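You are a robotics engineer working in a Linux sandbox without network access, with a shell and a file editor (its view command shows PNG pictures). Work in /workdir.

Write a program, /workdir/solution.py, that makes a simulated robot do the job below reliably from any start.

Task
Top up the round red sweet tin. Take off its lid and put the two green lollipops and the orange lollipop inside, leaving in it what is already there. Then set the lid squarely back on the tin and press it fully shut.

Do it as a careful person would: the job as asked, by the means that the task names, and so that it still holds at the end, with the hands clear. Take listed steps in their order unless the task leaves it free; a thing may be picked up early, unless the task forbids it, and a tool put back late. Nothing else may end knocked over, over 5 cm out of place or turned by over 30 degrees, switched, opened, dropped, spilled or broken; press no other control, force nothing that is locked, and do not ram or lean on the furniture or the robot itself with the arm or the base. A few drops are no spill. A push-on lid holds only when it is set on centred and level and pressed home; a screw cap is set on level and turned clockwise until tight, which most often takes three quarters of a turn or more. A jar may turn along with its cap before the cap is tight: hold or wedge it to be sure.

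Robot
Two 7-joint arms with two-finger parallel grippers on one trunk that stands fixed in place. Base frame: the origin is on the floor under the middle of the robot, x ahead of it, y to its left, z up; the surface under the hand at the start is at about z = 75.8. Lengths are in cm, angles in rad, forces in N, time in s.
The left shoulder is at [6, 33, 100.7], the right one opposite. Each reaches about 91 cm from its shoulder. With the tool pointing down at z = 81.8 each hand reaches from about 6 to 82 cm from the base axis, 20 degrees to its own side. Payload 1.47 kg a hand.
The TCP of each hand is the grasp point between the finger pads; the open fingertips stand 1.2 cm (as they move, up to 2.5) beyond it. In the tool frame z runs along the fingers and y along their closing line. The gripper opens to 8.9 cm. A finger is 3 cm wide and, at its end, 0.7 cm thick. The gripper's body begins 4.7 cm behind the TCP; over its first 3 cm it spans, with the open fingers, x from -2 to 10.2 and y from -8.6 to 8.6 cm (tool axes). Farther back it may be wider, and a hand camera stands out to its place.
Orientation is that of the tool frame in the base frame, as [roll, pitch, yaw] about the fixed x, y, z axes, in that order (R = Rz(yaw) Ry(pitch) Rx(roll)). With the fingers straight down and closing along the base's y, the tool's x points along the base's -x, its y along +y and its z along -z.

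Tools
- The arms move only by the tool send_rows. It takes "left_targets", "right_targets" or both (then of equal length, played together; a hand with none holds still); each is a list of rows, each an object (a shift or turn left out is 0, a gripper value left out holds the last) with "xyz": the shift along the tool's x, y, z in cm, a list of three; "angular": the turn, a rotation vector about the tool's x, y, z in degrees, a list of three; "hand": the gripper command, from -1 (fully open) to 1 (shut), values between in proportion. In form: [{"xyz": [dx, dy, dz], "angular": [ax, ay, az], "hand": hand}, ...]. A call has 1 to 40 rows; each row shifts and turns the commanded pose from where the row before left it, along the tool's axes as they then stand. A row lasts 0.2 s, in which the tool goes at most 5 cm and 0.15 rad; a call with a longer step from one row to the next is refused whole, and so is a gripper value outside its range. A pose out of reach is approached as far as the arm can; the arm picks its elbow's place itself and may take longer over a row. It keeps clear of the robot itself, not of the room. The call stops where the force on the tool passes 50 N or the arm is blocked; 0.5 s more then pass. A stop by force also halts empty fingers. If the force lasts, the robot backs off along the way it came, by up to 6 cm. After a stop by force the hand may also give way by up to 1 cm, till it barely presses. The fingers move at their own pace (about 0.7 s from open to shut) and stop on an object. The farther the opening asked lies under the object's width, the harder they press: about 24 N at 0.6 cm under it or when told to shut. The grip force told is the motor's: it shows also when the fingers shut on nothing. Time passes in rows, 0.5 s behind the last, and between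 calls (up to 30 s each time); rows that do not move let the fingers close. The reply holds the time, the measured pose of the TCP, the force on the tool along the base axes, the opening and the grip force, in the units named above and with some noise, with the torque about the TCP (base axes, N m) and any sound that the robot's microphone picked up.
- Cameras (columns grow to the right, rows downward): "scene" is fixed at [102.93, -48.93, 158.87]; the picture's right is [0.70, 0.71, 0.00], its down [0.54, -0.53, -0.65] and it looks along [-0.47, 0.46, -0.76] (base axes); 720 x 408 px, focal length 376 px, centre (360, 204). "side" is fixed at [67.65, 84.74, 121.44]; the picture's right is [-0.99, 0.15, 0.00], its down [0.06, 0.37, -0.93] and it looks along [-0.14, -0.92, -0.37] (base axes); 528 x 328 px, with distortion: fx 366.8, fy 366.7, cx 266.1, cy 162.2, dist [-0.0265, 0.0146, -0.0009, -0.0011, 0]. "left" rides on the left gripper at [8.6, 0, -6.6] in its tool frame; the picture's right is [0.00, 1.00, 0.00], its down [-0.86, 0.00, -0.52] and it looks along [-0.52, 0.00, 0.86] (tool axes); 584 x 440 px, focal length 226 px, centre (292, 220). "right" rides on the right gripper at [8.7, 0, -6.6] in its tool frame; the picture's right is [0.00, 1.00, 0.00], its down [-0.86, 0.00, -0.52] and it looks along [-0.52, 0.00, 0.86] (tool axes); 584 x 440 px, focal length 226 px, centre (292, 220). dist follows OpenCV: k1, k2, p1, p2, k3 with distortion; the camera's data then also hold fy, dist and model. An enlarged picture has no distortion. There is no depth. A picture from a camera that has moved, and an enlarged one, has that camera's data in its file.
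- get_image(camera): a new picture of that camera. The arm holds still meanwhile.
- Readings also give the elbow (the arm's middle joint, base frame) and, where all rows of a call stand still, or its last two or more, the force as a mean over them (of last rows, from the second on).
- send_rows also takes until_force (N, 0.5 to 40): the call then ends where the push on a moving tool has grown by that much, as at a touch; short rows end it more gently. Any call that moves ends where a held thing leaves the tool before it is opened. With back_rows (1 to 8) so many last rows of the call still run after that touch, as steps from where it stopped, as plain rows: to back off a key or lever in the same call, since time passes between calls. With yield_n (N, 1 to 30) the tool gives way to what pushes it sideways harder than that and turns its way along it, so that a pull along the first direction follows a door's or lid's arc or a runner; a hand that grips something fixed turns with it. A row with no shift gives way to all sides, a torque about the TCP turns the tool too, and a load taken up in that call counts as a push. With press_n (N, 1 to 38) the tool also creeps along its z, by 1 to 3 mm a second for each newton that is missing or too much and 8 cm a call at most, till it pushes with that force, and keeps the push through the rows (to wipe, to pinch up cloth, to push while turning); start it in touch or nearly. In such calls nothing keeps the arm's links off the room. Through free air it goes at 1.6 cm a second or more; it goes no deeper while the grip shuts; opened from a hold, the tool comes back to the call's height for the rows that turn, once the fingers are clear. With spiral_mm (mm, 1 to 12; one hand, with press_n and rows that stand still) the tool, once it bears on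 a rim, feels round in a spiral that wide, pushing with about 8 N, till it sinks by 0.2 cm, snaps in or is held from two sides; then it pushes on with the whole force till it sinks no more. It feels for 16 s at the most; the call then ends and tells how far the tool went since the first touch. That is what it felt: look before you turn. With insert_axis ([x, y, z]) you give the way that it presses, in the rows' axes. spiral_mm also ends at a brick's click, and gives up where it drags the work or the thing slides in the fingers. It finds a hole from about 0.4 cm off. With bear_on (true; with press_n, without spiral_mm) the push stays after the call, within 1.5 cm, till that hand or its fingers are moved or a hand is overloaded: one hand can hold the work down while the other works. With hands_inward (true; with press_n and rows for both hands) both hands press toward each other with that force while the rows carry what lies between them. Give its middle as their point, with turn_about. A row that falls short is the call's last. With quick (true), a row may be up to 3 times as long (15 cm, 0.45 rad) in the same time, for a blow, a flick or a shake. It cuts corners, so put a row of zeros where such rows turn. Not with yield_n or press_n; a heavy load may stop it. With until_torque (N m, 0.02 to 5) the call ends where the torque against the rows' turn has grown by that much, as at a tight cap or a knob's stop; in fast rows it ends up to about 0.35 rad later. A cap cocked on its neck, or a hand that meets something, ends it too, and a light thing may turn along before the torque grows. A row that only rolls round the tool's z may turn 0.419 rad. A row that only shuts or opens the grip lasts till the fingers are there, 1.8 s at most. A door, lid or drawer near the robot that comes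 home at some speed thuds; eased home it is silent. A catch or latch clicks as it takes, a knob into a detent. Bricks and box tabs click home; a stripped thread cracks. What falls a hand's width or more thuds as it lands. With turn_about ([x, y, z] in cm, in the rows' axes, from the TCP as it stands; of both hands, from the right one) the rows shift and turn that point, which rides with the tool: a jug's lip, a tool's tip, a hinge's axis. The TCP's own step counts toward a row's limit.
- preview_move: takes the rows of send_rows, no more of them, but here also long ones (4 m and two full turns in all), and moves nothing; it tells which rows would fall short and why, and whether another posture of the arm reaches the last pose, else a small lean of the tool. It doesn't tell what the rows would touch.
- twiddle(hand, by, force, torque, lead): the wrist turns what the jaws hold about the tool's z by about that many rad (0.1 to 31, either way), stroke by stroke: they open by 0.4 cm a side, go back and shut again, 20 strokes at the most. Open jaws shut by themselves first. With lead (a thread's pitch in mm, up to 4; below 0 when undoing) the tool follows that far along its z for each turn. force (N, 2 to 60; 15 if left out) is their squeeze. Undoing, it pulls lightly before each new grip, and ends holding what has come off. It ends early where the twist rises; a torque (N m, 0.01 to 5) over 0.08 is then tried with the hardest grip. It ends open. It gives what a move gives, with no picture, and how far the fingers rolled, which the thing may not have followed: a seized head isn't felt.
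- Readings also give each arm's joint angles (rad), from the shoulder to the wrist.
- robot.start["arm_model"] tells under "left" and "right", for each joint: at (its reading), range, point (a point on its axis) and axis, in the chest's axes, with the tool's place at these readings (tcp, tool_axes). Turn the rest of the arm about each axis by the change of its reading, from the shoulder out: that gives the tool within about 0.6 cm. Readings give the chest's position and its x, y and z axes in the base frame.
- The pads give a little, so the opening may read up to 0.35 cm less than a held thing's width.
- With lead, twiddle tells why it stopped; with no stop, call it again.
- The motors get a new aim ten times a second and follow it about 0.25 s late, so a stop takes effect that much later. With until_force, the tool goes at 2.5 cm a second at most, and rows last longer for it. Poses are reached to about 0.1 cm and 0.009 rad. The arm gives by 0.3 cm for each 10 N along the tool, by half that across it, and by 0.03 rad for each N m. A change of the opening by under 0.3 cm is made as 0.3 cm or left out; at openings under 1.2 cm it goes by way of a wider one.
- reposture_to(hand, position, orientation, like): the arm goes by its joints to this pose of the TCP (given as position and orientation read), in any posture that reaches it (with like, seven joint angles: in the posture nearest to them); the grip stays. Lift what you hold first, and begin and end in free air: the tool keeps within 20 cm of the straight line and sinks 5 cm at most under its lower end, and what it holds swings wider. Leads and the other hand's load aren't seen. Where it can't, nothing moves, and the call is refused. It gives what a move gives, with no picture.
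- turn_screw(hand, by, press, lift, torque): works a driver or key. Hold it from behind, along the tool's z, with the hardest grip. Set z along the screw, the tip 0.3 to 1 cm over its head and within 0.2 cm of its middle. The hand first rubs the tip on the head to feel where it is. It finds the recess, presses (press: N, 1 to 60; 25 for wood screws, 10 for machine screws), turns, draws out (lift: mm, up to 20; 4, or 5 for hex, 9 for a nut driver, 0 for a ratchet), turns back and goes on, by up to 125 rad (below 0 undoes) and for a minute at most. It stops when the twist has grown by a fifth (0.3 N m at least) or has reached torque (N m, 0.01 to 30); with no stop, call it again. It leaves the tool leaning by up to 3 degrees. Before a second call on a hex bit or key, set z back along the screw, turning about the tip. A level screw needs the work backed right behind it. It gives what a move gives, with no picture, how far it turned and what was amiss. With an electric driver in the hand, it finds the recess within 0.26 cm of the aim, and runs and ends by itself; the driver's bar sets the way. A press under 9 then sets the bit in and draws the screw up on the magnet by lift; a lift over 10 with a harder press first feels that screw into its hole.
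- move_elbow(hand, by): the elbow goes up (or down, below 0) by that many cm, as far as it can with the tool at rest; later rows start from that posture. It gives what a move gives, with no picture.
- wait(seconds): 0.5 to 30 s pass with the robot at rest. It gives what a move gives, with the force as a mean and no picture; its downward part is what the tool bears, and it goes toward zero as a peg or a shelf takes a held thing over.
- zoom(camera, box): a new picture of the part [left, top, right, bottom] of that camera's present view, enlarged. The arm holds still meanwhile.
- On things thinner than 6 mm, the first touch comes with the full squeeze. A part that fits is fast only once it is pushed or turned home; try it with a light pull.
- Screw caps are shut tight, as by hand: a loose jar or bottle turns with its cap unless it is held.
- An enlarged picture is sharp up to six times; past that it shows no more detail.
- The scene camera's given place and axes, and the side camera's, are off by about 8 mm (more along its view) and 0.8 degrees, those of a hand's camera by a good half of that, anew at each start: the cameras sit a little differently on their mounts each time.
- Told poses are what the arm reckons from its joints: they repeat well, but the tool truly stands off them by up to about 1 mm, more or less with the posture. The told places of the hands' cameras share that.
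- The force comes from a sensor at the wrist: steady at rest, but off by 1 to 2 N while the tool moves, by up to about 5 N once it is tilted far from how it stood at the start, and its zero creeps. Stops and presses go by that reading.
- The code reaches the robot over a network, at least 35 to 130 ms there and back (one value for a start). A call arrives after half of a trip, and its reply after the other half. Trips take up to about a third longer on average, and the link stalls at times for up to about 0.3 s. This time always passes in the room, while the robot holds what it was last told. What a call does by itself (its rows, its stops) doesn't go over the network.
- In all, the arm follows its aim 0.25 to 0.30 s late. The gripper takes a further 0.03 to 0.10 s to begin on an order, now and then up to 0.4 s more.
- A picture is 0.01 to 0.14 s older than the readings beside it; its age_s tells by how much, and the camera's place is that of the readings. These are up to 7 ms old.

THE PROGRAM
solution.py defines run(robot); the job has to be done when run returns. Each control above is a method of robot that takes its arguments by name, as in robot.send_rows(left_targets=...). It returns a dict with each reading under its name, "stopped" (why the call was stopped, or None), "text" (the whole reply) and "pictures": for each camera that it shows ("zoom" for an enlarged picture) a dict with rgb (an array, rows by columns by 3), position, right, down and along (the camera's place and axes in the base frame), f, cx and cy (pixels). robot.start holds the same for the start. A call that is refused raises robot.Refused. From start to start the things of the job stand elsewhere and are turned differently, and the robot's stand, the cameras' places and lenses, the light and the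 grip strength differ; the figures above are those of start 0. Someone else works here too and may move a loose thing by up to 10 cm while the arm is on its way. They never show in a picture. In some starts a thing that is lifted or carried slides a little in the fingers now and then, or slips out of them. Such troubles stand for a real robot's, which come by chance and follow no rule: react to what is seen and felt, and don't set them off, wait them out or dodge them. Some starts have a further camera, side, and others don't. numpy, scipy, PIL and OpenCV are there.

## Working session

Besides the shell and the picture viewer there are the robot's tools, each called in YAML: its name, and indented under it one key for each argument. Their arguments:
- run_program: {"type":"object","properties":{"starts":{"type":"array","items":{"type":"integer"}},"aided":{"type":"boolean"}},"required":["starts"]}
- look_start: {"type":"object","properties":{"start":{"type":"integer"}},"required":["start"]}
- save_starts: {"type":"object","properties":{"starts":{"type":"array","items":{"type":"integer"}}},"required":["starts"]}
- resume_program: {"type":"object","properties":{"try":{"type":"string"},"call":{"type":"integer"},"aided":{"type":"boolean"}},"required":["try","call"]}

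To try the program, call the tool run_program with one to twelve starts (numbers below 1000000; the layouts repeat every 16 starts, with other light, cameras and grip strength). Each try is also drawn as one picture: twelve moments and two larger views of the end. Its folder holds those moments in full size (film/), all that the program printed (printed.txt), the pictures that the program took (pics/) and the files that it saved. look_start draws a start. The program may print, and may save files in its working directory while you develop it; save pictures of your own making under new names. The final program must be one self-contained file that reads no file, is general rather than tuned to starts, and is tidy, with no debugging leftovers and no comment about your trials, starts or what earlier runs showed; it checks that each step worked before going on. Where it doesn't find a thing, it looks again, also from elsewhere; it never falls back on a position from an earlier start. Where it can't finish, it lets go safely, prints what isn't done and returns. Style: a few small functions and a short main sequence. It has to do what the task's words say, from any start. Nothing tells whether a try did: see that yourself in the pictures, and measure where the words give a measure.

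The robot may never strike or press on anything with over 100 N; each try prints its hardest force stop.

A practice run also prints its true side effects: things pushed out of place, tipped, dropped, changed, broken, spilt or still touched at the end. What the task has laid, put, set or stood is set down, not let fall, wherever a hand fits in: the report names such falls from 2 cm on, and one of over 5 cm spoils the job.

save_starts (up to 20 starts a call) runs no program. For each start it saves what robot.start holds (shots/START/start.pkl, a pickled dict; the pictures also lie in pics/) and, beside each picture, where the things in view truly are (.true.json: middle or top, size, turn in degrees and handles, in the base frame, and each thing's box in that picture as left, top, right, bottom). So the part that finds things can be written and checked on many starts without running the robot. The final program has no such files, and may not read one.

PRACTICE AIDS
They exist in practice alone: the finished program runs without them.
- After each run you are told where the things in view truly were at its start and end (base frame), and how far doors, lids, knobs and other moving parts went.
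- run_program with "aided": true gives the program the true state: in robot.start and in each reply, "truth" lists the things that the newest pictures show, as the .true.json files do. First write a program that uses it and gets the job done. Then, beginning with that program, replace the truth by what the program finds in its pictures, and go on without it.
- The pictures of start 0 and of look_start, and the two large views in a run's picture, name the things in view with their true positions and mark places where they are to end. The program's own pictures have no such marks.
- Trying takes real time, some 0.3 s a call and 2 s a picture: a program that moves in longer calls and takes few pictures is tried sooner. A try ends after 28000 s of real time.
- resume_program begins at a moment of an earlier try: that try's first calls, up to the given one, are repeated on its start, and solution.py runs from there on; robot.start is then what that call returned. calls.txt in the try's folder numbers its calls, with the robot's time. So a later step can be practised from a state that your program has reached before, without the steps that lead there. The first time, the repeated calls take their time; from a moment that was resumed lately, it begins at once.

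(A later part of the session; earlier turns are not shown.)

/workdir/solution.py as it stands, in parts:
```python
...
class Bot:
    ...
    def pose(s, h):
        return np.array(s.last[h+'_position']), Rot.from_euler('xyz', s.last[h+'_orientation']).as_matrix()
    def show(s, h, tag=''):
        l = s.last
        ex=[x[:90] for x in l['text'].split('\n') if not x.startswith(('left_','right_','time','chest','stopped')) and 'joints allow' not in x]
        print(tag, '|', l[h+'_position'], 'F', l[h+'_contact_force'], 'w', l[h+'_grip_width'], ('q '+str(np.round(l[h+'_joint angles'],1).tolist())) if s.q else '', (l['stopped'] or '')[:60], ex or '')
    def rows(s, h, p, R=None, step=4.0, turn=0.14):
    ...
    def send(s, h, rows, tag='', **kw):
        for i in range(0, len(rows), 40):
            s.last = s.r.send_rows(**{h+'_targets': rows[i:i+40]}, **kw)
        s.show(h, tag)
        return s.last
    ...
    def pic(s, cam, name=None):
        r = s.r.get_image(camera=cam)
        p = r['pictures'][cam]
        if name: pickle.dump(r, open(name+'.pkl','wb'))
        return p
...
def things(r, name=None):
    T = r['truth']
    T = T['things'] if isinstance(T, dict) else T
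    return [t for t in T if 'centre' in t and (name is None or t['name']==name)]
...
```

```bash
cd /workdir; cat > dev/main.py <<'EOF'
"""Top up the round red sweet tin: lid off, three lollipops in, lid on and pressed shut.

Lengths are in cm, angles in rad, forces in N; points are in the base frame.
"""
from collections import namedtuple
from itertools import combinations, product

import cv2
import numpy as np
from scipy.optimize import least_squares
from scipy.spatial.transform import Rotation

TABLE = 76.0
RIM, TIN_RADIUS = TABLE + 8.0, 7.3
LID_RINGS = ((7.6, 0.0), (7.6, 1.4), (7.3, 1.8), (6.5, 2.05))  # radius, height over its lower edge
LID_RADIUS, LID_SKIRT, LID_TOP = 7.6, 1.4, 2.7
KNOB_WIDTH, KNOB_HEIGHT = 2.15, 3.9
HEAD_LENGTH, HEAD_WIDTH, HEAD_HEIGHT = 6.4, 5.6, 0.8
STICK_END = 7.5  # from the middle of the head
COLOURS = {"green": (35, 58, 80), "orange": (12, 19, 125), "red": (-5, 4, 125),
           "teal": (86, 102, 110), "wood": (10, 30, 60)}  # first hue, last hue, least saturation
WANTED = ("green", "green", "orange")
OPEN, STRADDLE = 8.9, HEAD_WIDTH + 1.8
TRAVEL = RIM + 7.5  # TCP height at which the fingers pass over the shut tin
UP = np.array([0.0, 0.0, 1.0])

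Lid = namedtuple("Lid", "middle tilt")  # the middle of its lower edge, and a rotation vector
Lollipop = namedtuple("Lollipop", "head stick")  # the middle of its head, and the stick's bearing
Grasp = namedtuple("Grasp", "arm position axes lean")


class Setback(Exception):
    """A step did not work out."""


# ---------------------------------------------------------------- geometry

def toward(bearing):
    return np.array([np.cos(bearing), np.sin(bearing), 0.0])


def bearing_of(vector):
    return np.arctan2(vector[1], vector[0])


def wrapped(angle):
    return (angle + np.pi) % (2 * np.pi) - np.pi


def apart(a, b):
    """Distance as seen from above."""
    return np.linalg.norm((a - b)[..., :2], axis=-1)


def at_height(point, z):
    return np.array([point[0], point[1], z])


def tool(bearing, lean=0.0):
    """Fingers down, the camera on the side of the bearing, the fingers leaning that way."""
    return Rotation.from_euler("ZXY", [bearing, np.pi, lean])


def finger_length(opening):
    """How far the fingertips stand beyond the TCP; they swing forward as they shut."""
    return np.sqrt(5.5 ** 2 - (opening / 2 - 0.9) ** 2) - 3.0


def tcp_for(point, axes, opening):
    """Where the TCP is when the fingertips stand on the point."""
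    across, _, along = axes.as_matrix().T
    return point - along * finger_length(opening) + 1.5 * abs(across[2]) * UP


def clearance(position, axes, opening, drums):
    """The least gap between the gripper and upright drums (middle of the top, radius)."""
    tip, jaw = finger_length(opening), opening / 2
    slices = ((1.5, 1.5, jaw + 0.8, tip), (1.5, 1.5, jaw + 1.5, tip - 3.0),
              (2.0, 2.0, jaw + 4.2, tip - 5.5), (2.0, 10.2, 4.5, -4.7))
    hull = np.array([(x, y, z) for back, front, half, z in slices
                     for x in np.linspace(-back, front, 5) for y in np.linspace(-half, half, 5)])
    hull = axes.apply(hull) + position
    return min(np.maximum(apart(hull, top) - radius, hull[:, 2] - top[2]).min() for top, radius in drums)


# ---------------------------------------------------------------- seeing

class View:
    """A picture and its camera, corrected by the error of the camera's mount."""

    def __init__(self, picture, mount=np.zeros(6)):
        axes = np.array([picture["right"], picture["down"], picture["along"]]).T
        self.picture = picture
        self.origin = picture["position"] + axes @ mount[:3]
        self.axes = axes @ Rotation.from_rotvec(mount[3:]).as_matrix()
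        self.middle = np.array([picture["cx"], picture["cy"]]) - 0.5

    def project(self, points):
        local = (points - self.origin) @ self.axes
        return local[..., :2] / np.maximum(local[..., 2:], 1e-3) * self.picture["f"] + self.middle

    def on_level(self, pixels, z):
        flat = (pixels - self.middle) / self.picture["f"]
        rays = np.concatenate([flat, np.ones_like(flat[..., :1])], -1) @ self.axes.T
        return self.origin + rays * (z - self.origin[2]) / rays[..., 2:]

    def sample(self, pixels):
        pixels = np.clip(pixels, -10, 5000).astype(np.float32)
        return cv2.remap(self.picture["rgb"], pixels[..., 0], pixels[..., 1], cv2.INTER_LINEAR)

    def from_above(self, middle, half, cell):
        """The level square around a point, drawn to scale, and the place of each of its pixels."""
        steps = np.arange(-half, half + cell / 2, cell)
        grid = middle + np.stack([*np.meshgrid(steps, steps), np.zeros((len(steps),) * 2)], -1)
        return self.sample(self.project(grid)), grid

    def covered(self, grid, top, radius):
        """Which places lie behind a level disc."""
        share = (top[2] - self.origin[2]) / (grid[..., 2:] - self.origin[2])
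        return apart(self.origin + share * (grid - self.origin), top) < radius


def painted(image, colour):
    hue, saturation, value = cv2.split(cv2.cvtColor(image, cv2.COLOR_RGB2HSV))
    first, last, least = COLOURS[colour]
    return ((hue.astype(int) - first) % 180 <= last - first) & (saturation >= least) & (value >= 35)


def stencil_grid(half, cell):
    steps = np.arange(-round(half / cell), round(half / cell) + 1) * cell
    return np.meshgrid(steps, steps)


def response(image, stencil):
    return cv2.filter2D(image.astype(np.float32), -1, stencil.astype(np.float32),
                        borderType=cv2.BORDER_CONSTANT)


def peak(score, grid):
    index = np.unravel_index(np.argmax(score), score.shape)
    return score[index], grid[index]


def mount_error(pictures, middle):
    """The shift and turn of a hand camera that make the table's pattern agree in all its pictures."""
    found, pairs = [], []
    for view in map(View, pictures):
        image, grid = view.from_above(middle, 25, 0.1)
        keys, marks = cv2.SIFT_create(1500).detectAndCompute(cv2.cvtColor(image, cv2.COLOR_RGB2GRAY), None)
        if len(keys) < 20:
            return np.zeros(6)
        places = grid[0, 0] + 0.1 * np.array([(*key.pt, 0) for key in keys])
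        found.append((places, view.project(places), marks))
    for i, j in combinations(range(len(found)), 2):
        matches = cv2.BFMatcher(crossCheck=True).match(found[i][2], found[j][2])
        a, b = np.array([(match.queryIdx, match.trainIdx) for match in matches]).T
        near = apart(found[i][0][a], found[j][0][b]) < 2.5
        pairs.append((i, j, found[i][1][a[near]], found[j][1][b[near]]))

    def misfit(mount):
        views = [View(picture, mount) for picture in pictures]
        gaps = [views[i].on_level(a, TABLE) - views[j].on_level(b, TABLE) for i, j, a, b in pairs]
        return np.concatenate([np.vstack(gaps)[:, :2].ravel(), mount * [0.1, 0.1, 0.1, 5, 5, 5]])

    mount = np.zeros(6)
    for scale in (0.3, 0.05):
        mount = least_squares(misfit, mount, loss="cauchy", f_scale=scale).x
    return mount


def edges_near(view, pixels, normals, span):
    """The sharpest change of colour along each normal, within so many pixels."""
    steps = np.arange(-span - 1, span + 1.1, 0.5)
    strips = view.sample(pixels[:, None] + steps[:, None] * normals[:, None]).astype(float)
    slope = np.linalg.norm(strips[:, 4:] - strips[:, :-4], axis=2)
    steps = steps[2:-2]
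    return pixels + steps[np.argmax(slope * np.exp(-0.5 * (steps / span) ** 2), axis=1), None] * normals


def fit_outline(view, rings, guess, slack, spans):
    """Place and tilt of a round body whose outline lies on the picture's edges, and the share that does."""
    circle = np.array([toward(turn) for turn in np.linspace(0, 2 * np.pi, 180, endpoint=False)])
    body = np.vstack([radius * circle + height * UP for radius, height in rings])
    normals = circle[::2, :2]

    def outline(pose):
        pixels = view.project(Rotation.from_rotvec([*pose[3:], 0]).apply(body) + pose[:3])
        return pixels[np.argmax(pixels @ normals.T, axis=0)]

    def misfit(pose, edges):
        return np.concatenate([np.sum((outline(pose) - edges) * normals, 1), (pose - guess) / slack])

    pose = guess
    for span in spans:
        edges = edges_near(view, outline(pose), normals, span)
        pose = least_squares(misfit, pose, loss="cauchy", f_scale=span / 5,
                             x_scale=[1, 1, 1, 0.1, 0.1], args=(edges,)).x
    gaps = np.sum((outline(pose) - edges_near(view, outline(pose), normals, 8)) * normals, 1)
    return pose, np.mean(np.abs(gaps) < 1.6)


def red_disc(view, near, half):
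    """How well and where a red disc of the lid's size shows, for a lid at the height of near."""
    image, grid = view.from_above(near + LID_SKIRT * UP, half, 0.25)
    distance = np.hypot(*stencil_grid(LID_RADIUS + 2, 0.25))
    inside, around = distance < LID_RADIUS, (distance > LID_RADIUS + 0.5) & (distance < LID_RADIUS + 2)
    score, place = peak(response(painted(image, "red"), inside / inside.sum() - 0.5 * around / around.sum()), grid)
    return score, place - LID_SKIRT * UP


def find_lid(view, near, half, heights):
    score, place = max((red_disc(view, at_height(near, z), half) for z in heights), key=lambda hit: hit[0])
    if score < 0.4:
        return None
    pose, share = fit_outline(view, LID_RINGS, np.r_[place, 0, 0], np.array([3, 3, 2, 0.1, 0.1]), (16, 12, 6, 3))
    return Lid(pose[:3], np.r_[pose[3:], 0]) if share > 0.5 else None


def find_knob(view, lid):
    image, grid = view.from_above(lid.middle + KNOB_HEIGHT * UP, 5, 0.05)
    disc = np.hypot(*stencil_grid(KNOB_WIDTH / 2, 0.05)) < KNOB_WIDTH / 2
    wood = painted(image, "wood") & (apart(grid, lid.middle) < 4)
    score, place = peak(response(wood, disc / disc.sum()), grid)
    return place if score > 0.4 else None


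def find_rim(view, near, half):
    """The middle of the open tin's rim: a circle of edges that all face one point."""
    image, grid = view.from_above(at_height(near, RIM), half, 0.12)
    image = cv2.GaussianBlur(image.astype(np.float32), (0, 0), 0.8)
    slope = np.sum((cv2.Sobel(image, -1, 1, 0) + 1j * cv2.Sobel(image, -1, 0, 1)) ** 2, axis=2)
    slope /= np.abs(slope) + 60 ** 2
    x, y = stencil_grid(TIN_RADIUS + 0.5, 0.12)
    ring = (np.abs(np.hypot(x, y) - TIN_RADIUS) < 0.2) * np.exp(2j * np.arctan2(y, x))
    ring /= np.abs(ring).sum()
    score, place = peak(response(slope.real, ring.real) + response(slope.imag, ring.imag), grid)
    if score < 0.2:
        return None
    pose, share = fit_outline(view, [(TIN_RADIUS, 0)], np.r_[place, 0, 0], np.array([3, 3, 1, 1e-4, 1e-4]), (6, 3))
    return at_height(pose, RIM) if share > 0.35 else None


def find_pile(view, tin):
    """The middle of the wrappers that lie in the tin."""
    image, grid = view.from_above(at_height(tin, (TABLE + RIM) / 2), TIN_RADIUS, 0.1)
    wrappers = painted(image, "teal") & (apart(grid, tin) < TIN_RADIUS - 1)
    return np.median(grid[wrappers], axis=0) if wrappers.sum() > 300 else tin


def stick_score(view, head, bearing):
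    """How much a thin white line shows that runs out of the head along the bearing."""
    along, across = np.meshgrid(np.arange(HEAD_LENGTH / 2 + 0.4, STICK_END - 0.3, 0.1), np.arange(-8, 9) * 0.1)
    best = -np.inf
    for turn in bearing + np.radians([-3, 0, 3]):
        points = head + along[..., None] * toward(turn) + across[..., None] * toward(turn + np.pi / 2)
        white = view.sample(view.project(points)).min(axis=2).astype(float)
        line = np.percentile(white[5:-5], 15, axis=1)
        ridge = np.median(white[5:-5] - np.maximum(white[1:-9], white[9:-1]), axis=1)
        best = max(best, np.max(line + np.minimum(ridge, 25) * 2))
    return best


def find_lollipop(view, colour, near, half, hidden=()):
    """The lollipop of this colour that lies level near a point, leaving out what the hidden discs cover."""
    image, grid = view.from_above(near, half, 0.1)
    mask = painted(image, colour)
    for top, radius in hidden:
        mask &= ~view.covered(grid, top, radius)
    x, y = stencil_grid(5.2, 0.1)
    hits = []
    for turn in np.radians(np.arange(0, 180, 3)):
        outside = np.maximum(np.abs(x * np.cos(turn) + y * np.sin(turn)) - HEAD_LENGTH / 2,
                             np.abs(y * np.cos(turn) - x * np.sin(turn)) - HEAD_WIDTH / 2)
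        stencil = (outside < 0) - 0.5 * ((outside >= 0) & (outside < 0.6))
        hits.append((*peak(response(mask, stencil / np.sum(outside < 0)), grid), turn))
    score, head, turn = max(hits, key=lambda hit: hit[0])
    if score < 0.35:
        return None
    return Lollipop(head, max((turn, turn - np.pi), key=lambda bearing: stick_score(view, head, bearing)))


def patches(views, colour, hidden):
    """Places on the table where wrappers of this colour seem to lie, the surest first."""
    votes = 0
    disc = np.hypot(*stencil_grid(3.5, 0.4)) < 3.5
    for view in views:
        image, grid = view.from_above(np.array([55, 0, TABLE + HEAD_HEIGHT / 2]), 62, 0.4)
        mask = painted(image, colour) & (np.abs(grid[..., 0] - 57) < 37)
        for top, radius in hidden:
            mask &= ~view.covered(grid, top, radius)
        cover = response(mask, disc / disc.sum())
        votes = votes + cover * (cover > 0.2)
    places = []
    while votes.max() > 0 and len(places) < 4:
        places.append(peak(votes, grid)[1])
        votes[apart(grid, places[-1]) < 6] = 0
    return places


# ---------------------------------------------------------------- moving

class Arm:
    def __init__(self, robot, name, side):
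        self.robot, self.name, self.side = robot, name, side
        self.shoulder = np.array([6.0, 33.0 * side, 100.7])
        self.home = np.array([42.0, 34.0 * side, 106.0])
        self.mount = np.zeros(6)
        self.reply = robot.start
        self.shut = False  # whether the lid's last sound was that of snapping home

    @property
    def position(self):
        return np.array(self.reply[self.name + "_position"])

    @property
    def axes(self):
        return Rotation.from_euler("xyz", self.reply[self.name + "_orientation"])

    @property
    def opening(self):
        return self.reply[self.name + "_grip_width"]

    def holds(self, width):
        return abs(self.opening - width) < 0.35 and self.reply[self.name + "_grasp_force"] > 5

    def heading(self, point):
        return bearing_of(point - self.shoulder)

    def twist(self, position, axes):
        """How far the wrist is turned from its middle, where the camera is on the hand's far side."""
        return wrapped(bearing_of(axes.apply([0, 1, 0])) + np.pi / 2 - self.heading(position))

    def reaches(self, position, axes):
        along = axes.apply(UP)
        wrist = position - 24.7 * along - self.shoulder
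        stretch = np.hypot(wrist @ along, np.linalg.norm(np.cross(wrist, along)) - 7.6)
        return stretch < 63.8 and abs(self.twist(position, axes)) < 2.55

    def send(self, rows, **options):
        """Play rows; tells whether they were stopped."""
        for first in range(0, len(rows), 40):
            self.reply = self.robot.send_rows(**{self.name + "_targets": rows[first:first + 40]}, **options)
            for line in self.reply["text"].splitlines():
                if line.startswith("heard") and ("snap" in line or "pop" in line):
                    self.shut = line.rfind("snap") > line.rfind("pop")
            if self.reply["stopped"]:
                return True
        return False

    def move(self, position, axes=None, step=3.5, **options):
        """Go straight to a pose, turning the wrist the way that keeps it off its stop."""
        ends = []
        for place, turn in ((self.position, self.axes), (position, self.axes if axes is None else axes)):
            bearing = self.heading(place) + self.twist(place, turn)
            ends.append(np.r_[place, bearing, (tool(bearing).inv() * turn).as_rotvec()])
        way = ends[1] - ends[0]
        count = int(max(np.linalg.norm(way[:3]) / step, (abs(way[3]) + np.linalg.norm(way[4:])) / 0.13)) + 1
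        turns = [tool(pose[3]) * Rotation.from_rotvec(pose[4:]) for pose in np.linspace(*ends, count + 1)]
        return self.send([{"xyz": a.inv().apply(way[:3] / count).tolist(),
                           "angular": (a.inv() * b).as_rotvec(degrees=True).tolist()}
                          for a, b in zip(turns, turns[1:])], **options)

    def travel(self, position, axes, height=TRAVEL):
        """Rise to a clear height, then cross to the pose."""
        if self.position[2] < height - 0.5:
            self.move(at_height(self.position, height), step=2.0)
        self.move(position, axes)

    def lower(self, position, axes, early=1.0, late=1.0):
        """Sink to a touch that is expected at this pose; tells how far above it the touch came, or None."""
        touched = self.move(position + early * UP, axes, step=0.5, until_force=3)
        touched = touched or self.move(position - late * UP, axes, step=0.15, until_force=3)
        return self.position[2] - position[2] if touched else None

    def grip(self, opening):
        self.send([{"hand": 1 - 2 * min(opening, OPEN) / OPEN}])

    def look(self):
        return View(self.robot.get_image(camera=self.name)["pictures"][self.name], self.mount)

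    def look_down_on(self, point, height=TRAVEL + 1):
        """A picture from above the point, or from as near to that as the arm gets."""
        heading = self.heading(point)
        poses = [(at_height(point, height) - back * toward(heading), tool(heading, lean))
                 for back, lean in product(range(6, 60, 2), (0.25, 0.5))]
        self.travel(*next(pose for pose in poses if self.reaches(*pose)))
        return self.look()

    def sweep(self):
        """Pictures of this arm's half of the table, from three sides."""
        pictures = []
        for x, y, z, twist, lean in ((46, 22, 100, -1.3, 0), (64, 24, 105, 0, 0.25), (54, 20, 100, 1.3, 0)):
            place = np.array([x, y * self.side, z])
            self.travel(place, tool(self.heading(place) + twist, lean))
            pictures.append(self.look().picture)
        self.park()
        return pictures

    def unfold(self):
        """Take the plain elbow-up posture, in which the joints are far from their ends."""
        self.reply = self.robot.reposture_to(hand=self.name, position=self.home.tolist(),
                                             orientation=tool(0).as_euler("xyz").tolist(),
                                             like=[0, 0, 0, 1.6, 0, 1.6, 0])

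    def park(self):
        if apart(self.position, self.home) > 1:
            self.travel(self.home, tool(0))

    def let_go(self):
        """Set down what is held where the hand is, open the fingers and rise."""
        if self.opening > 0.2 and self.holds(self.opening):
            self.move(at_height(self.position, TABLE), step=0.25, until_force=3)
        self.grip(self.opening + 1.2)
        self.travel(at_height(self.position, max(TRAVEL, self.position[2])), self.axes)


class Bench:
    """The two arms and what is known of the things."""

    def __init__(self, robot):
        self.robot = robot
        self.arms = (Arm(robot, "right", -1), Arm(robot, "left", 1))
        self.views = []
        self.tin = self.lid = self.pile = None

    def take_turn(self, arm):
        for other in self.arms:
            if other is not arm:
                other.park()
        return arm

    def nearest_arm(self, point):
        return self.take_turn(min(self.arms, key=lambda arm: apart(point, arm.shoulder) + arm.side))

    def survey(self):
        """Look the table over with both hands and the fixed camera, and calibrate the hand cameras."""
        self.views = []
        for arm in self.arms:
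            pictures = self.take_turn(arm).sweep()
            if not arm.mount.any():
                arm.mount = mount_error(pictures, np.array([55, 22 * arm.side, TABLE]))
            self.views += [View(picture, arm.mount) for picture in pictures]
        self.views.append(View(self.robot.get_image(camera="scene")["pictures"]["scene"]))

    def hidden(self):
        """The tin's mouth and the knob, whose colours are not those of a loose lollipop."""
        return [(self.tin, TIN_RADIUS + 0.5), (self.lid.middle + KNOB_HEIGHT * UP, 2.0)]

    def drums(self):
        return [(self.tin, TIN_RADIUS), (self.lid.middle + LID_TOP * UP, LID_RADIUS),
                (self.lid.middle + (KNOB_HEIGHT + 0.5) * UP, KNOB_WIDTH / 2)]

    def lid_is_on_tin(self):
        return apart(self.lid.middle, self.tin) < TIN_RADIUS + LID_RADIUS - 1 and self.lid.middle[2] > TABLE + 1.5


# ---------------------------------------------------------------- the lid

def lid_places(bench):
    """Where to look for the lid: its last known place, then wherever a survey shows a red disc."""
    if bench.lid is not None:
        yield bench.lid.middle
        bench.survey()
    hits = [red_disc(view, np.array([55, 0, z]), 50) for view in bench.views for z in (TABLE, RIM - LID_SKIRT)]
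    for _, place in sorted(hits, key=lambda hit: -hit[0])[:3]:
        yield place


def look_for_lid(bench, arm=None):
    """Find the lid and give the place of its knob."""
    for place in lid_places(bench):
        looker = bench.take_turn(arm) if arm else bench.nearest_arm(place)
        for _ in range(3):
            view = looker.look_down_on(place, TRAVEL + 3)
            lid = find_lid(view, place, 22, (TABLE, TABLE + 3, RIM - LID_SKIRT))
            if lid is None:
                break
            knob = find_knob(view, lid)
            if knob is not None and apart(lid.middle, place) < 3:
                bench.lid = lid
                return knob
            place = lid.middle
    raise Setback("the lid was not found")


def look_into_tin(bench, arm):
    """Find the open tin's rim and the pile in it."""
    for height in (TRAVEL + 2, TRAVEL + 12):
        view = bench.take_turn(arm).look_down_on(bench.tin, height)
        rim = find_rim(view, bench.tin, 20)
        if rim is not None:
            bench.tin = rim
            bench.pile = find_pile(view, rim) - rim if bench.pile is None else bench.pile
            return view
    raise Setback("the open tin was not found")


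def lid_axes(arm, *places):
    """The most upright way to hold the lid in which the arm reaches all these places."""
    for lean in (0, 0.15, 0.3):
        axes = tool(arm.heading(places[0]), lean)
        if all(arm.reaches(at_height(place, TRAVEL), axes) for place in places):
            return axes
    return None


def lid_spot(bench, arm):
    """A free place beside the tin, off the ways that the lollipops will take."""
    heads = [head for colour in set(WANTED) for head in patches(bench.views, colour, bench.hidden())]
    ways = np.vstack([np.linspace(head, bench.tin, 20) for head in heads] + [bench.tin])
    spots = [at_height(bench.tin, TABLE) + distance * toward(side * turn) for distance, side, turn
             in product((19, 22, 25), (-1, 1), np.radians(np.arange(60, 121, 10)))]
    spots = [spot for spot in spots if abs(spot[0] - bench.tin[0]) < 11.5 and lid_axes(arm, bench.lid.middle, spot) is not None]
    if not spots:
        raise Setback("no place for the lid is within reach")
    return max(spots, key=lambda spot: min([17] + [apart(spot, head) for head in heads])
               + 0.5 * min(apart(ways, spot).min(), 14) - 0.05 * (apart(spot, bench.tin) + apart(spot, arm.shoulder)))


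def lift_lid(bench, arm, knob, goal):
    """Take the lid by its knob and raise it just over the height of the tin's rim."""
    axes = lid_axes(arm, knob, goal)
    if axes is None:
        raise Setback("the lid is out of reach")
    stand = tcp_for(knob - (KNOB_HEIGHT - LID_TOP) * UP, axes, 4.5)
    arm.travel(at_height(stand, TRAVEL), axes)
    arm.grip(4.5)
    still = find_lid(arm.look(), knob, 16, [bench.lid.middle[2]])
    if still is None or apart(still.middle, bench.lid.middle) > 1:
        raise Setback("the lid is no longer where it was seen")
    if arm.lower(stand, axes, late=2.0) is None:
        raise Setback("the fingers did not meet the lid")
    hang = arm.position[2] + 0.3 - bench.lid.middle[2]
    arm.move(at_height(stand, arm.position[2] + 0.3), axes)
    arm.grip(0)
    if not arm.holds(KNOB_WIDTH):
        raise Setback("the knob was missed")
    arm.move(arm.position + 2.5 * UP, step=0.4)
    arm.move(at_height(arm.position, RIM + 1.5 + hang), step=1.5)
    return hang


def held_lid(arm, hang):
    """Where the lid in the fingers is."""
    if arm.holds(KNOB_WIDTH):
        lid = find_lid(arm.look(), arm.position, 12, [arm.position[2] - hang])
        if lid is not None:
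            return lid
    raise Setback("the lid is not in the hand")


def bring_lid_over(arm, hang, goal):
    """Hold the lid level with its middle at the goal, going by the hand camera."""
    for _ in range(6):
        lid = held_lid(arm, hang)
        hang = arm.position[2] - lid.middle[2]
        tilt = lid.tilt * (np.linalg.norm(lid.tilt) > 0.03)
        if apart(lid.middle, goal) < 0.1 and not tilt.any():
            break
        level = Rotation.from_rotvec(-tilt)
        arm.move(goal + level.apply(arm.position - lid.middle), level * arm.axes, step=2.5)
    return hang


def set_lid_aside(bench, arm, knob):
    spot = lid_spot(bench, arm)
    hang = lift_lid(bench, arm, knob, spot)
    try:
        arm.move(at_height(spot + arm.position - knob, arm.position[2]), step=2.5)
        lid = held_lid(arm, hang)
        arm.lower(arm.position - (lid.middle[2] - TABLE) * UP, arm.axes)
    finally:
        bench.lid = Lid(at_height(arm.position, TABLE), np.zeros(3))
    arm.let_go()


def open_tin(bench):
    knob = look_for_lid(bench)
    if bench.tin is None or bench.lid.middle[2] > RIM - LID_SKIRT - 1 and apart(knob, bench.tin) > 0:
        bench.tin = at_height(bench.lid.middle, RIM)
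    arm = bench.nearest_arm(bench.tin)
    if bench.lid_is_on_tin():
        set_lid_aside(bench, arm, knob)
        look_for_lid(bench)
    if bench.lid_is_on_tin():
        raise Setback("the lid is still on the tin")
    look_into_tin(bench, arm)


def press_lid_home(arm):
    """Press beside the knob, harder each time, until the lid has snapped home."""
    arm.grip(KNOB_WIDTH + 1.2)
    for force in (15, 22, 30, 38):
        arm.send([{}] * 5, press_n=force, insert_axis=arm.axes.inv().apply(-UP).tolist())
        if arm.shut and force > 15:
            break


def close_tin(bench):
    arm = bench.nearest_arm(bench.tin)
    knob = look_for_lid(bench)
    if bench.lid_is_on_tin():
        set_lid_aside(bench, bench.take_turn(arm), knob)
    look_into_tin(bench, arm)
    knob = look_for_lid(bench, arm)
    hang = lift_lid(bench, arm, knob, bench.tin)
    try:
        hang = bring_lid_over(arm, hang, bench.tin + 1.2 * UP)
        short = arm.lower(at_height(arm.position, RIM - LID_SKIRT + hang), arm.axes, early=2.0)
    finally:
        bench.lid = Lid(at_height(arm.position, RIM), np.zeros(3))
    if short is None or short > 0.7 or not arm.holds(KNOB_WIDTH):
        raise Setback("the lid did not slip over the rim")
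    press_lid_home(arm)
    look_for_lid(bench, arm)
    if not arm.shut:
        raise Setback("the lid did not snap home")


# ---------------------------------------------------------------- the lollipops

def plan_drop(bench, arm, axes, position, lollipop):
    """The cost and pose over the tin that lay a lollipop, held as given, on the pile and clear of the wall."""
    away, plans = bearing_of(-bench.pile), []
    for turn in np.radians(np.arange(-90, 91, 15)):
        spin = Rotation.from_rotvec((away + turn - lollipop.stick) * UP)
        head = bench.tin - 1.8 * toward(away + turn) - 0.5 * abs(np.sin(turn)) * toward(away)
        place = at_height(head, RIM + 1.5) + spin.apply(position - lollipop.head)
        if arm.reaches(place, spin * axes):
            plans.append((turn ** 2, place, spin * axes))
    return min(plans, key=lambda plan: plan[0], default=None)


def plan_grasp(bench, lollipop):
    """The best grasp across the head that is in reach, clears the tin and the lid and can end in the tin."""
    plans = []
    for arm, flip, lean in product(bench.arms, (0, np.pi), (0, 0.17, -0.17, 0.35)):
        axes = tool(lollipop.stick + flip, lean)
        position = tcp_for(lollipop.head - HEAD_HEIGHT / 2 * UP, axes, HEAD_WIDTH)
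        if not (arm.reaches(position, axes) and arm.reaches(at_height(position, RIM + 4.5), axes)):
            continue
        gap = clearance(position, axes, STRADDLE, bench.drums())
        drop = plan_drop(bench, arm, axes, position, lollipop)
        if gap > 0.6 and drop is not None:
            outward = max(0, axes.apply([1, 0, 0])[1] * np.sign(position[1] - bench.tin[1]))
            cost = drop[0] + 2 * abs(lean) + 0.3 * max(0, 2 - gap) + 0.3 * outward + 0.03 * apart(position, arm.shoulder)
            plans.append((cost, Grasp(arm, position, axes, lean)))
    return min(plans, key=lambda plan: plan[0], default=(0, None))[1]


def slide_to_free_place(bench, lollipop):
    """Draw a lollipop that cannot be gripped where it lies to a better place, under the shut fingertips."""
    arm = bench.nearest_arm(lollipop.head)
    top = lollipop.head + HEAD_HEIGHT / 2 * UP
    holds = [tool(arm.heading(top) + twist, lean) for lean, twist in product((0, 0.35, 0.6, 0.85), (0, 1, -1, 2, -2))]
    for distance, turn in product((4, 7, 10, 14), np.radians([180, 150, 210, 120, 240, 90, 270, 45, 315, 0])):
        shift = distance * toward(arm.heading(top) + turn)
        body = lollipop.head + np.outer(np.linspace(-1, STICK_END - 2, 4), toward(lollipop.stick))
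        if any(apart(body + share * shift, middle).min() < min(radius + 3.5, apart(body, middle).min() - 0.2)
               for share in (0.5, 1) for middle, radius in bench.drums()):
            continue
        if any(plan_grasp(bench, Lollipop(lollipop.head + share * shift, lollipop.stick)) is None for share in (0.7, 1)):
            continue
        for axes in holds:
            stand = tcp_for(top, axes, 0)
            if all(arm.reaches(place, axes) and clearance(place, axes, 0, bench.drums()) > 0.5
                   for place in (stand, stand + shift, at_height(stand, RIM + 4.5))):
                arm.grip(0)
                arm.travel(at_height(stand, RIM + 4.5), axes, RIM + 4.5)
                if arm.lower(stand, axes, late=0.3) is not None:
                    arm.move(arm.position + shift, step=0.6, press_n=4, insert_axis=axes.inv().apply(-UP).tolist())
                arm.move(at_height(arm.position, RIM + 4.5))
                return lollipop.head + shift
    raise Setback("a lollipop lies where it cannot be gripped")


def look_for_lollipop(bench, colour, last):
    """A loose lollipop of this colour: near its last known place, else where a survey shows one."""
    for fresh in (False, True):
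        if fresh:
            bench.survey()
        for place in last * (not fresh) + patches(bench.views, colour, bench.hidden()):
            for _ in range(3):
                arm = bench.nearest_arm(place)
                arm.grip(OPEN)
                lollipop = find_lollipop(arm.look_down_on(place), colour, place, 16, bench.hidden())
                if lollipop is None:
                    break
                if apart(lollipop.head, place) < 3:
                    return lollipop
                place = lollipop.head
    raise Setback(f"no loose {colour} lollipop was found")


def pick_up(bench, colour, lollipop, grasp):
    arm = bench.take_turn(grasp.arm)
    arm.travel(at_height(grasp.position, RIM + 4.5), grasp.axes)
    arm.grip(STRADDLE)
    still = find_lollipop(arm.look(), colour, lollipop.head, 8, bench.hidden())
    if still is None or apart(still.head, lollipop.head) > 0.6 or abs(np.sin(still.stick - lollipop.stick)) > 0.2:
        raise Setback("the lollipop is no longer where it was seen")
    stand = tcp_for(at_height(lollipop.head, TABLE), grasp.axes, STRADDLE)
    short = arm.lower(stand, grasp.axes, early=1.3)
    if short is None or short > 0.55:
        raise Setback("the fingers did not get down beside the lollipop")
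    arm.move(at_height(grasp.position, grasp.position[2] + short + 0.08), grasp.axes)
    arm.grip(0)
    if not arm.holds(HEAD_WIDTH):
        raise Setback("the lollipop was missed")
    arm.move(at_height(arm.position, RIM + 1.5 + grasp.position[2] - lollipop.head[2]), step=1.5)


def held_lollipop(arm, view, colour, grasp, lollipop):
    """Where the lollipop in the fingers is."""
    if arm.holds(HEAD_WIDTH):
        near = arm.position + (arm.axes * grasp.axes.inv()).apply(lollipop.head - grasp.position)
        held = find_lollipop(view, colour, near, 6.5)
        if held is not None:
            return held
    raise Setback("the lollipop is not in the hand")


def lay_in_tin(bench, colour, lollipop, grasp):
    arm = grasp.arm
    view = arm.look()
    for _ in range(4):
        held = held_lollipop(arm, view, colour, grasp, lollipop)
        plan = plan_drop(bench, arm, arm.axes, arm.position, held)
        if plan is None:
            raise Setback("the tin is out of reach")
        _, place, axes = plan
        if apart(place, arm.position) < 0.4 and (axes * arm.axes.inv()).magnitude() < 0.3:
            break
        arm.move(place, axes, step=2.5)
        view = arm.look()
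        rim = find_rim(view, bench.tin, 18)
        bench.tin = bench.tin if rim is None else rim
    hang = arm.position[2] - held.head[2] + HEAD_HEIGHT / 2
    short = arm.lower(at_height(arm.position, RIM + hang), arm.axes, early=0.5, late=RIM - TABLE)
    if not arm.holds(HEAD_WIDTH) or short is None or short > -HEAD_HEIGHT:
        raise Setback("the lollipop did not get below the rim")
    arm.grip(HEAD_WIDTH + 1)
    arm.move(at_height(arm.position, RIM + 4.5), step=1.5)
    return RIM + short + HEAD_HEIGHT / 2


def put_in(bench, colour, last):
    lollipop = look_for_lollipop(bench, colour, last)
    for _ in range(3):
        last[:] = [lollipop.head]
        grasp = plan_grasp(bench, lollipop)
        if grasp is not None:
            break
        last[:] = [slide_to_free_place(bench, lollipop)]
        lollipop = look_for_lollipop(bench, colour, last)
    else:
        raise Setback("the lollipop would not slide")
    pick_up(bench, colour, lollipop, grasp)
    height = lay_in_tin(bench, colour, lollipop, grasp)
    laid = find_lollipop(look_into_tin(bench, grasp.arm), colour, at_height(bench.tin, height), TIN_RADIUS)
    if laid is None:
        raise Setback("the lollipop is not seen in the tin")


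# ---------------------------------------------------------------- the job

def attempt(bench, step, *arguments):
    """Try a step a few times, letting go safely after each setback; tells whether it worked."""
    for _ in range(6):
        try:
            step(bench, *arguments)
            return True
        except (Setback, bench.robot.Refused) as setback:
            print("Setback:", setback)
            for arm in bench.arms:
                arm.let_go()
    return False


def run(robot):
    bench = Bench(robot)
    for arm in bench.arms:
        arm.unfold()
    bench.survey()
    undone = []
    if attempt(bench, open_tin):
        undone += [f"a {colour} lollipop is not in the tin" for colour in WANTED if not attempt(bench, put_in, colour, [])]
        undone += [] if attempt(bench, close_tin) else ["the lid is not pressed shut"]
    else:
        undone.append("the tin is not opened and nothing is put in")
    for arm in bench.arms:
        arm.park()
    print("Not done: " + "; ".join(undone) if undone else "Done: the lollipops are in and the lid is shut.")
EOF
cat > dev/tail.py <<'EOF'


# ---- development logging
import sys as _sys, pickle as _pickle
_log = open('log.txt', 'w'); _n = [0]; _rec = []
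def _p(*a):
    print(*a, file=_log, flush=True)
def _fmt(x):
    if isinstance(x, np.ndarray): return str(np.round(x, 2).tolist())
    if isinstance(x, (float, np.floating)): return '%.2f' % x
    if isinstance(x, Rotation): return 'R' + str(np.round(x.as_euler('ZXY'), 2).tolist())
    if isinstance(x, Arm): return x.name
    if isinstance(x, View): return 'view'
    if isinstance(x, (tuple, list)): return '(' + ', '.join(map(_fmt, x)) + ')'
    return str(x)
class _Proxy:
    def __init__(s, r): s._r = r; s.start = r.start; s.Refused = r.Refused
    def __getattr__(s, name):
        def call(**kw):
            who = []; f = _sys._getframe(1)
            while f and len(who) < 9:
                if f.f_code.co_name not in ('send', 'move', 'wrap', 'attempt', 'run', '_run_code', '<module>') and f.f_code.co_filename.endswith('solution.py'): who.append(f.f_code.co_name)
                f = f.f_back
            r = getattr(s._r, name)(**kw); _n[0] += 1
            if name == 'get_image':
                _rec.append((_n[0], kw['camera'], r['pictures'][kw['camera']], r.get('truth')))
                _p(_n[0], 'pic', kw['camera'], '<'.join(who[1:3]))
            elif 'time' in r:
                h = kw.get('hand') or ('left' if 'left_targets' in kw else 'right')
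                ex = [x[:110] for x in r['text'].split('\n') if not x.startswith(('left_', 'right_', 'time', 'chest', 'stopped')) and 'joints allow' not in x]
                st = r['stopped'] or ''
                _p(_n[0], '<'.join(who[:2]), h[0], r[h + '_position'], 'Fz', r[h + '_contact_force'][2], 'w', r[h + '_grip_width'], 'TOUCH' if 'as much as was asked' in st else st[:150], ex or '')
            return r
        return call
def _wrap(name):
    fn = globals()[name]
    def wrap(*a, **k):
        out = fn(*a, **k)
        _p('   =', name, _fmt(out)); return out
    globals()[name] = wrap
for _f in ('mount_error', 'find_lid', 'find_knob', 'find_rim', 'find_pile', 'find_lollipop', 'patches', 'lid_spot', 'fit_outline', 'slide_to_free_place', 'lay_in_tin'):
    if _f in globals(): _wrap(_f)
_print = print
def print(*a, **k):
    _print(*a, **k)
    if 'file' not in k: _print('>>>', *a, file=_log, flush=True)
_run = run
def run(robot):
    try: _run(_Proxy(robot))
    finally: _pickle.dump(_rec, open('rec.pkl', 'wb'))
EOF
cat > dev/t3.py <<'EOF'
import sys; sys.path.insert(0,'dev')
import main as m; from main import *
import pickle,glob,time
np.set_printoptions(suppress=True,linewidth=200,precision=2)
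M=pickle.load(open('dev/M.pkl','rb'))
for f in sorted(glob.glob('runs/010*/data.pkl')):
    D=pickle.load(open(f,'rb')); print(f)
    L=[t for t in D['truth0'] if t['name']=='lollipop'][:3]
    for k in range(3):
        d=D[f'lol{k}']; v=View(d['pic'],M[f,d['hand']][:6]); c=np.array(L[k]['centre']); t=time.time()
        l=find_lollipop(v,'orange' if k==2 else 'green',c,12); a=np.radians(L[k]['yaw'])
        e=l.head-c
        print('  lol',round(e@toward(a),2),round(e@toward(a+np.pi/2),2),np.degrees(wrapped(l.stick-a)).round(1),[round(stick_score(v,l.head,l.stick+i*np.pi/2)) for i in range(4)],round(time.time()-t,2))
    for k in ['closed','hover','lidtable','open','open2']:
        d=D[k]; v=View(d['pic'],M[f,d['hand']][:6]); name='sweet tin' if k.startswith('open') else 'lid'; t=time.time()
        c=np.array([t for t in d['truth'] if t['name']==name][0]['centre'])+([0,0,4] if name!='lid' else [0,0,-2.2])
        if name=='lid':
            l=find_lid(v,c+[3,3,0],20,(TABLE,TABLE+3,82.6) if k!='hover' else [c[2]]); kn=find_knob(v,l); print('  ',k,l.middle-c,np.degrees(l.tilt),None if kn is None else kn-c,round(time.time()-t,2))
        else:
            r=find_rim(v,c+[3,3,0],20); print('  ',k,r-c,find_pile(v,r)-r,round(time.time()-t,2))
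EOF
python3 dev/t3.py
```

```text
runs/010_start101/data.pkl
  lol -2.11 -0.02 1.0 [240, 75, 39, 34] 0.2
  lol -2.1 -0.01 0.0 [223, 80, 77, 14] 0.17
  lol -1.99 -0.09 -1.0 [205, 54, 23, 10] 0.21
   closed [-0.05 -0.04 -0.25] [0.33 0.27 0.  ] [-0.1  -0.04  3.65] 0.06
   hover [-0.14 -0.05 -0.13] [ 0.02 -1.14  0.  ] [-0.24 -0.1   3.77] 0.05
   lidtable [-0.15  0.02 -0.31] [-0.33  0.84  0.  ] [-0.15  0.02  3.59] 0.05
   open [ 0.04 -0.1   0.  ] [ 1.5 -0.  -4. ] 0.06
   open2 [-0.1  -0.07  0.  ] [ 2.  -0.1 -4. ] 0.03
runs/010_start103/data.pkl
  lol -2.21 -0.05 -1.0 [248, 92, 22, 43] 0.16
  lol -2.11 -0.17 0.0 [251, 76, 160, 74] 0.17
  lol -1.91 -0.03 0.0 [242, 100, 27, 69] 0.15
   closed [ 0.05  0.15 -0.01] [-0.73 -0.06  0.  ] [0.05 0.15 3.89] 0.03
   hover [0.05 0.05 0.15] [-2.85  0.14  0.  ] [0.   0.25 4.05] 0.04
   lidtable [0.02 0.18 0.06] [0.1  0.41 0.  ] [0.07 0.13 3.96] 0.07
   open [0.09 0.11 0.  ] [ 1.6 -0.2 -4. ] 0.05
   open2 [-0.02  0.09  0.  ] [ 1.3 -0.  -4. ] 0.05
runs/010_start106/data.pkl
  lol -2.06 0.03 0.0 [250, 23, 88, 90] 0.17
  lol -2.13 0.12 1.0 [269, 185, 0, 50] 0.16
  lol -2.15 0.01 -1.0 [276, 80, 5, 66] 0.16
   closed [-0.12  0.01 -0.08] [-0.55  0.95  0.  ] [-0.12  0.01  3.82] 0.04
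   hover [-0.09  0.01  0.08] [ 0.82 -0.6   0.  ] [-0.19 -0.09  3.98] 0.03
   lidtable [-0.15 -0.01 -0.12] [-0.25  0.63  0.  ] [-0.1  -0.01  3.78] 0.04
   open [-0.01  0.01  0.  ] [ 1.6  0.1 -4. ] 0.03
   open2 [-0.1   0.02  0.  ] [ 2.1  0.1 -4. ] 0.03
runs/010_start109/data.pkl
  lol -2.19 -0.04 0.0 [288, 147, 31, 162] 0.17
  lol -1.99 0.02 0.0 [292, 96, 32, 0] 0.23
  lol -2.12 -0.0 -3.0 [260, 9, 65, 30] 0.2
   closed [ 0.01  0.06 -0.18] [-0.08  0.59  0.  ] [0.01 0.06 3.72] 0.06
   hover [-0.06  0.08  0.03] [ 0.53 -0.94  0.  ] [-0.11  0.03  3.93] 0.04
   lidtable [-0.05  0.05 -0.26] [-0.44  0.76  0.  ] [-0.05  0.05  3.64] 0.05
   open [ 0.07 -0.    0.  ] [ 1.6 -0.  -4. ] 0.03
   open2 [-0.   -0.04  0.  ] [ 2.   0.1 -4. ] 0.03
```

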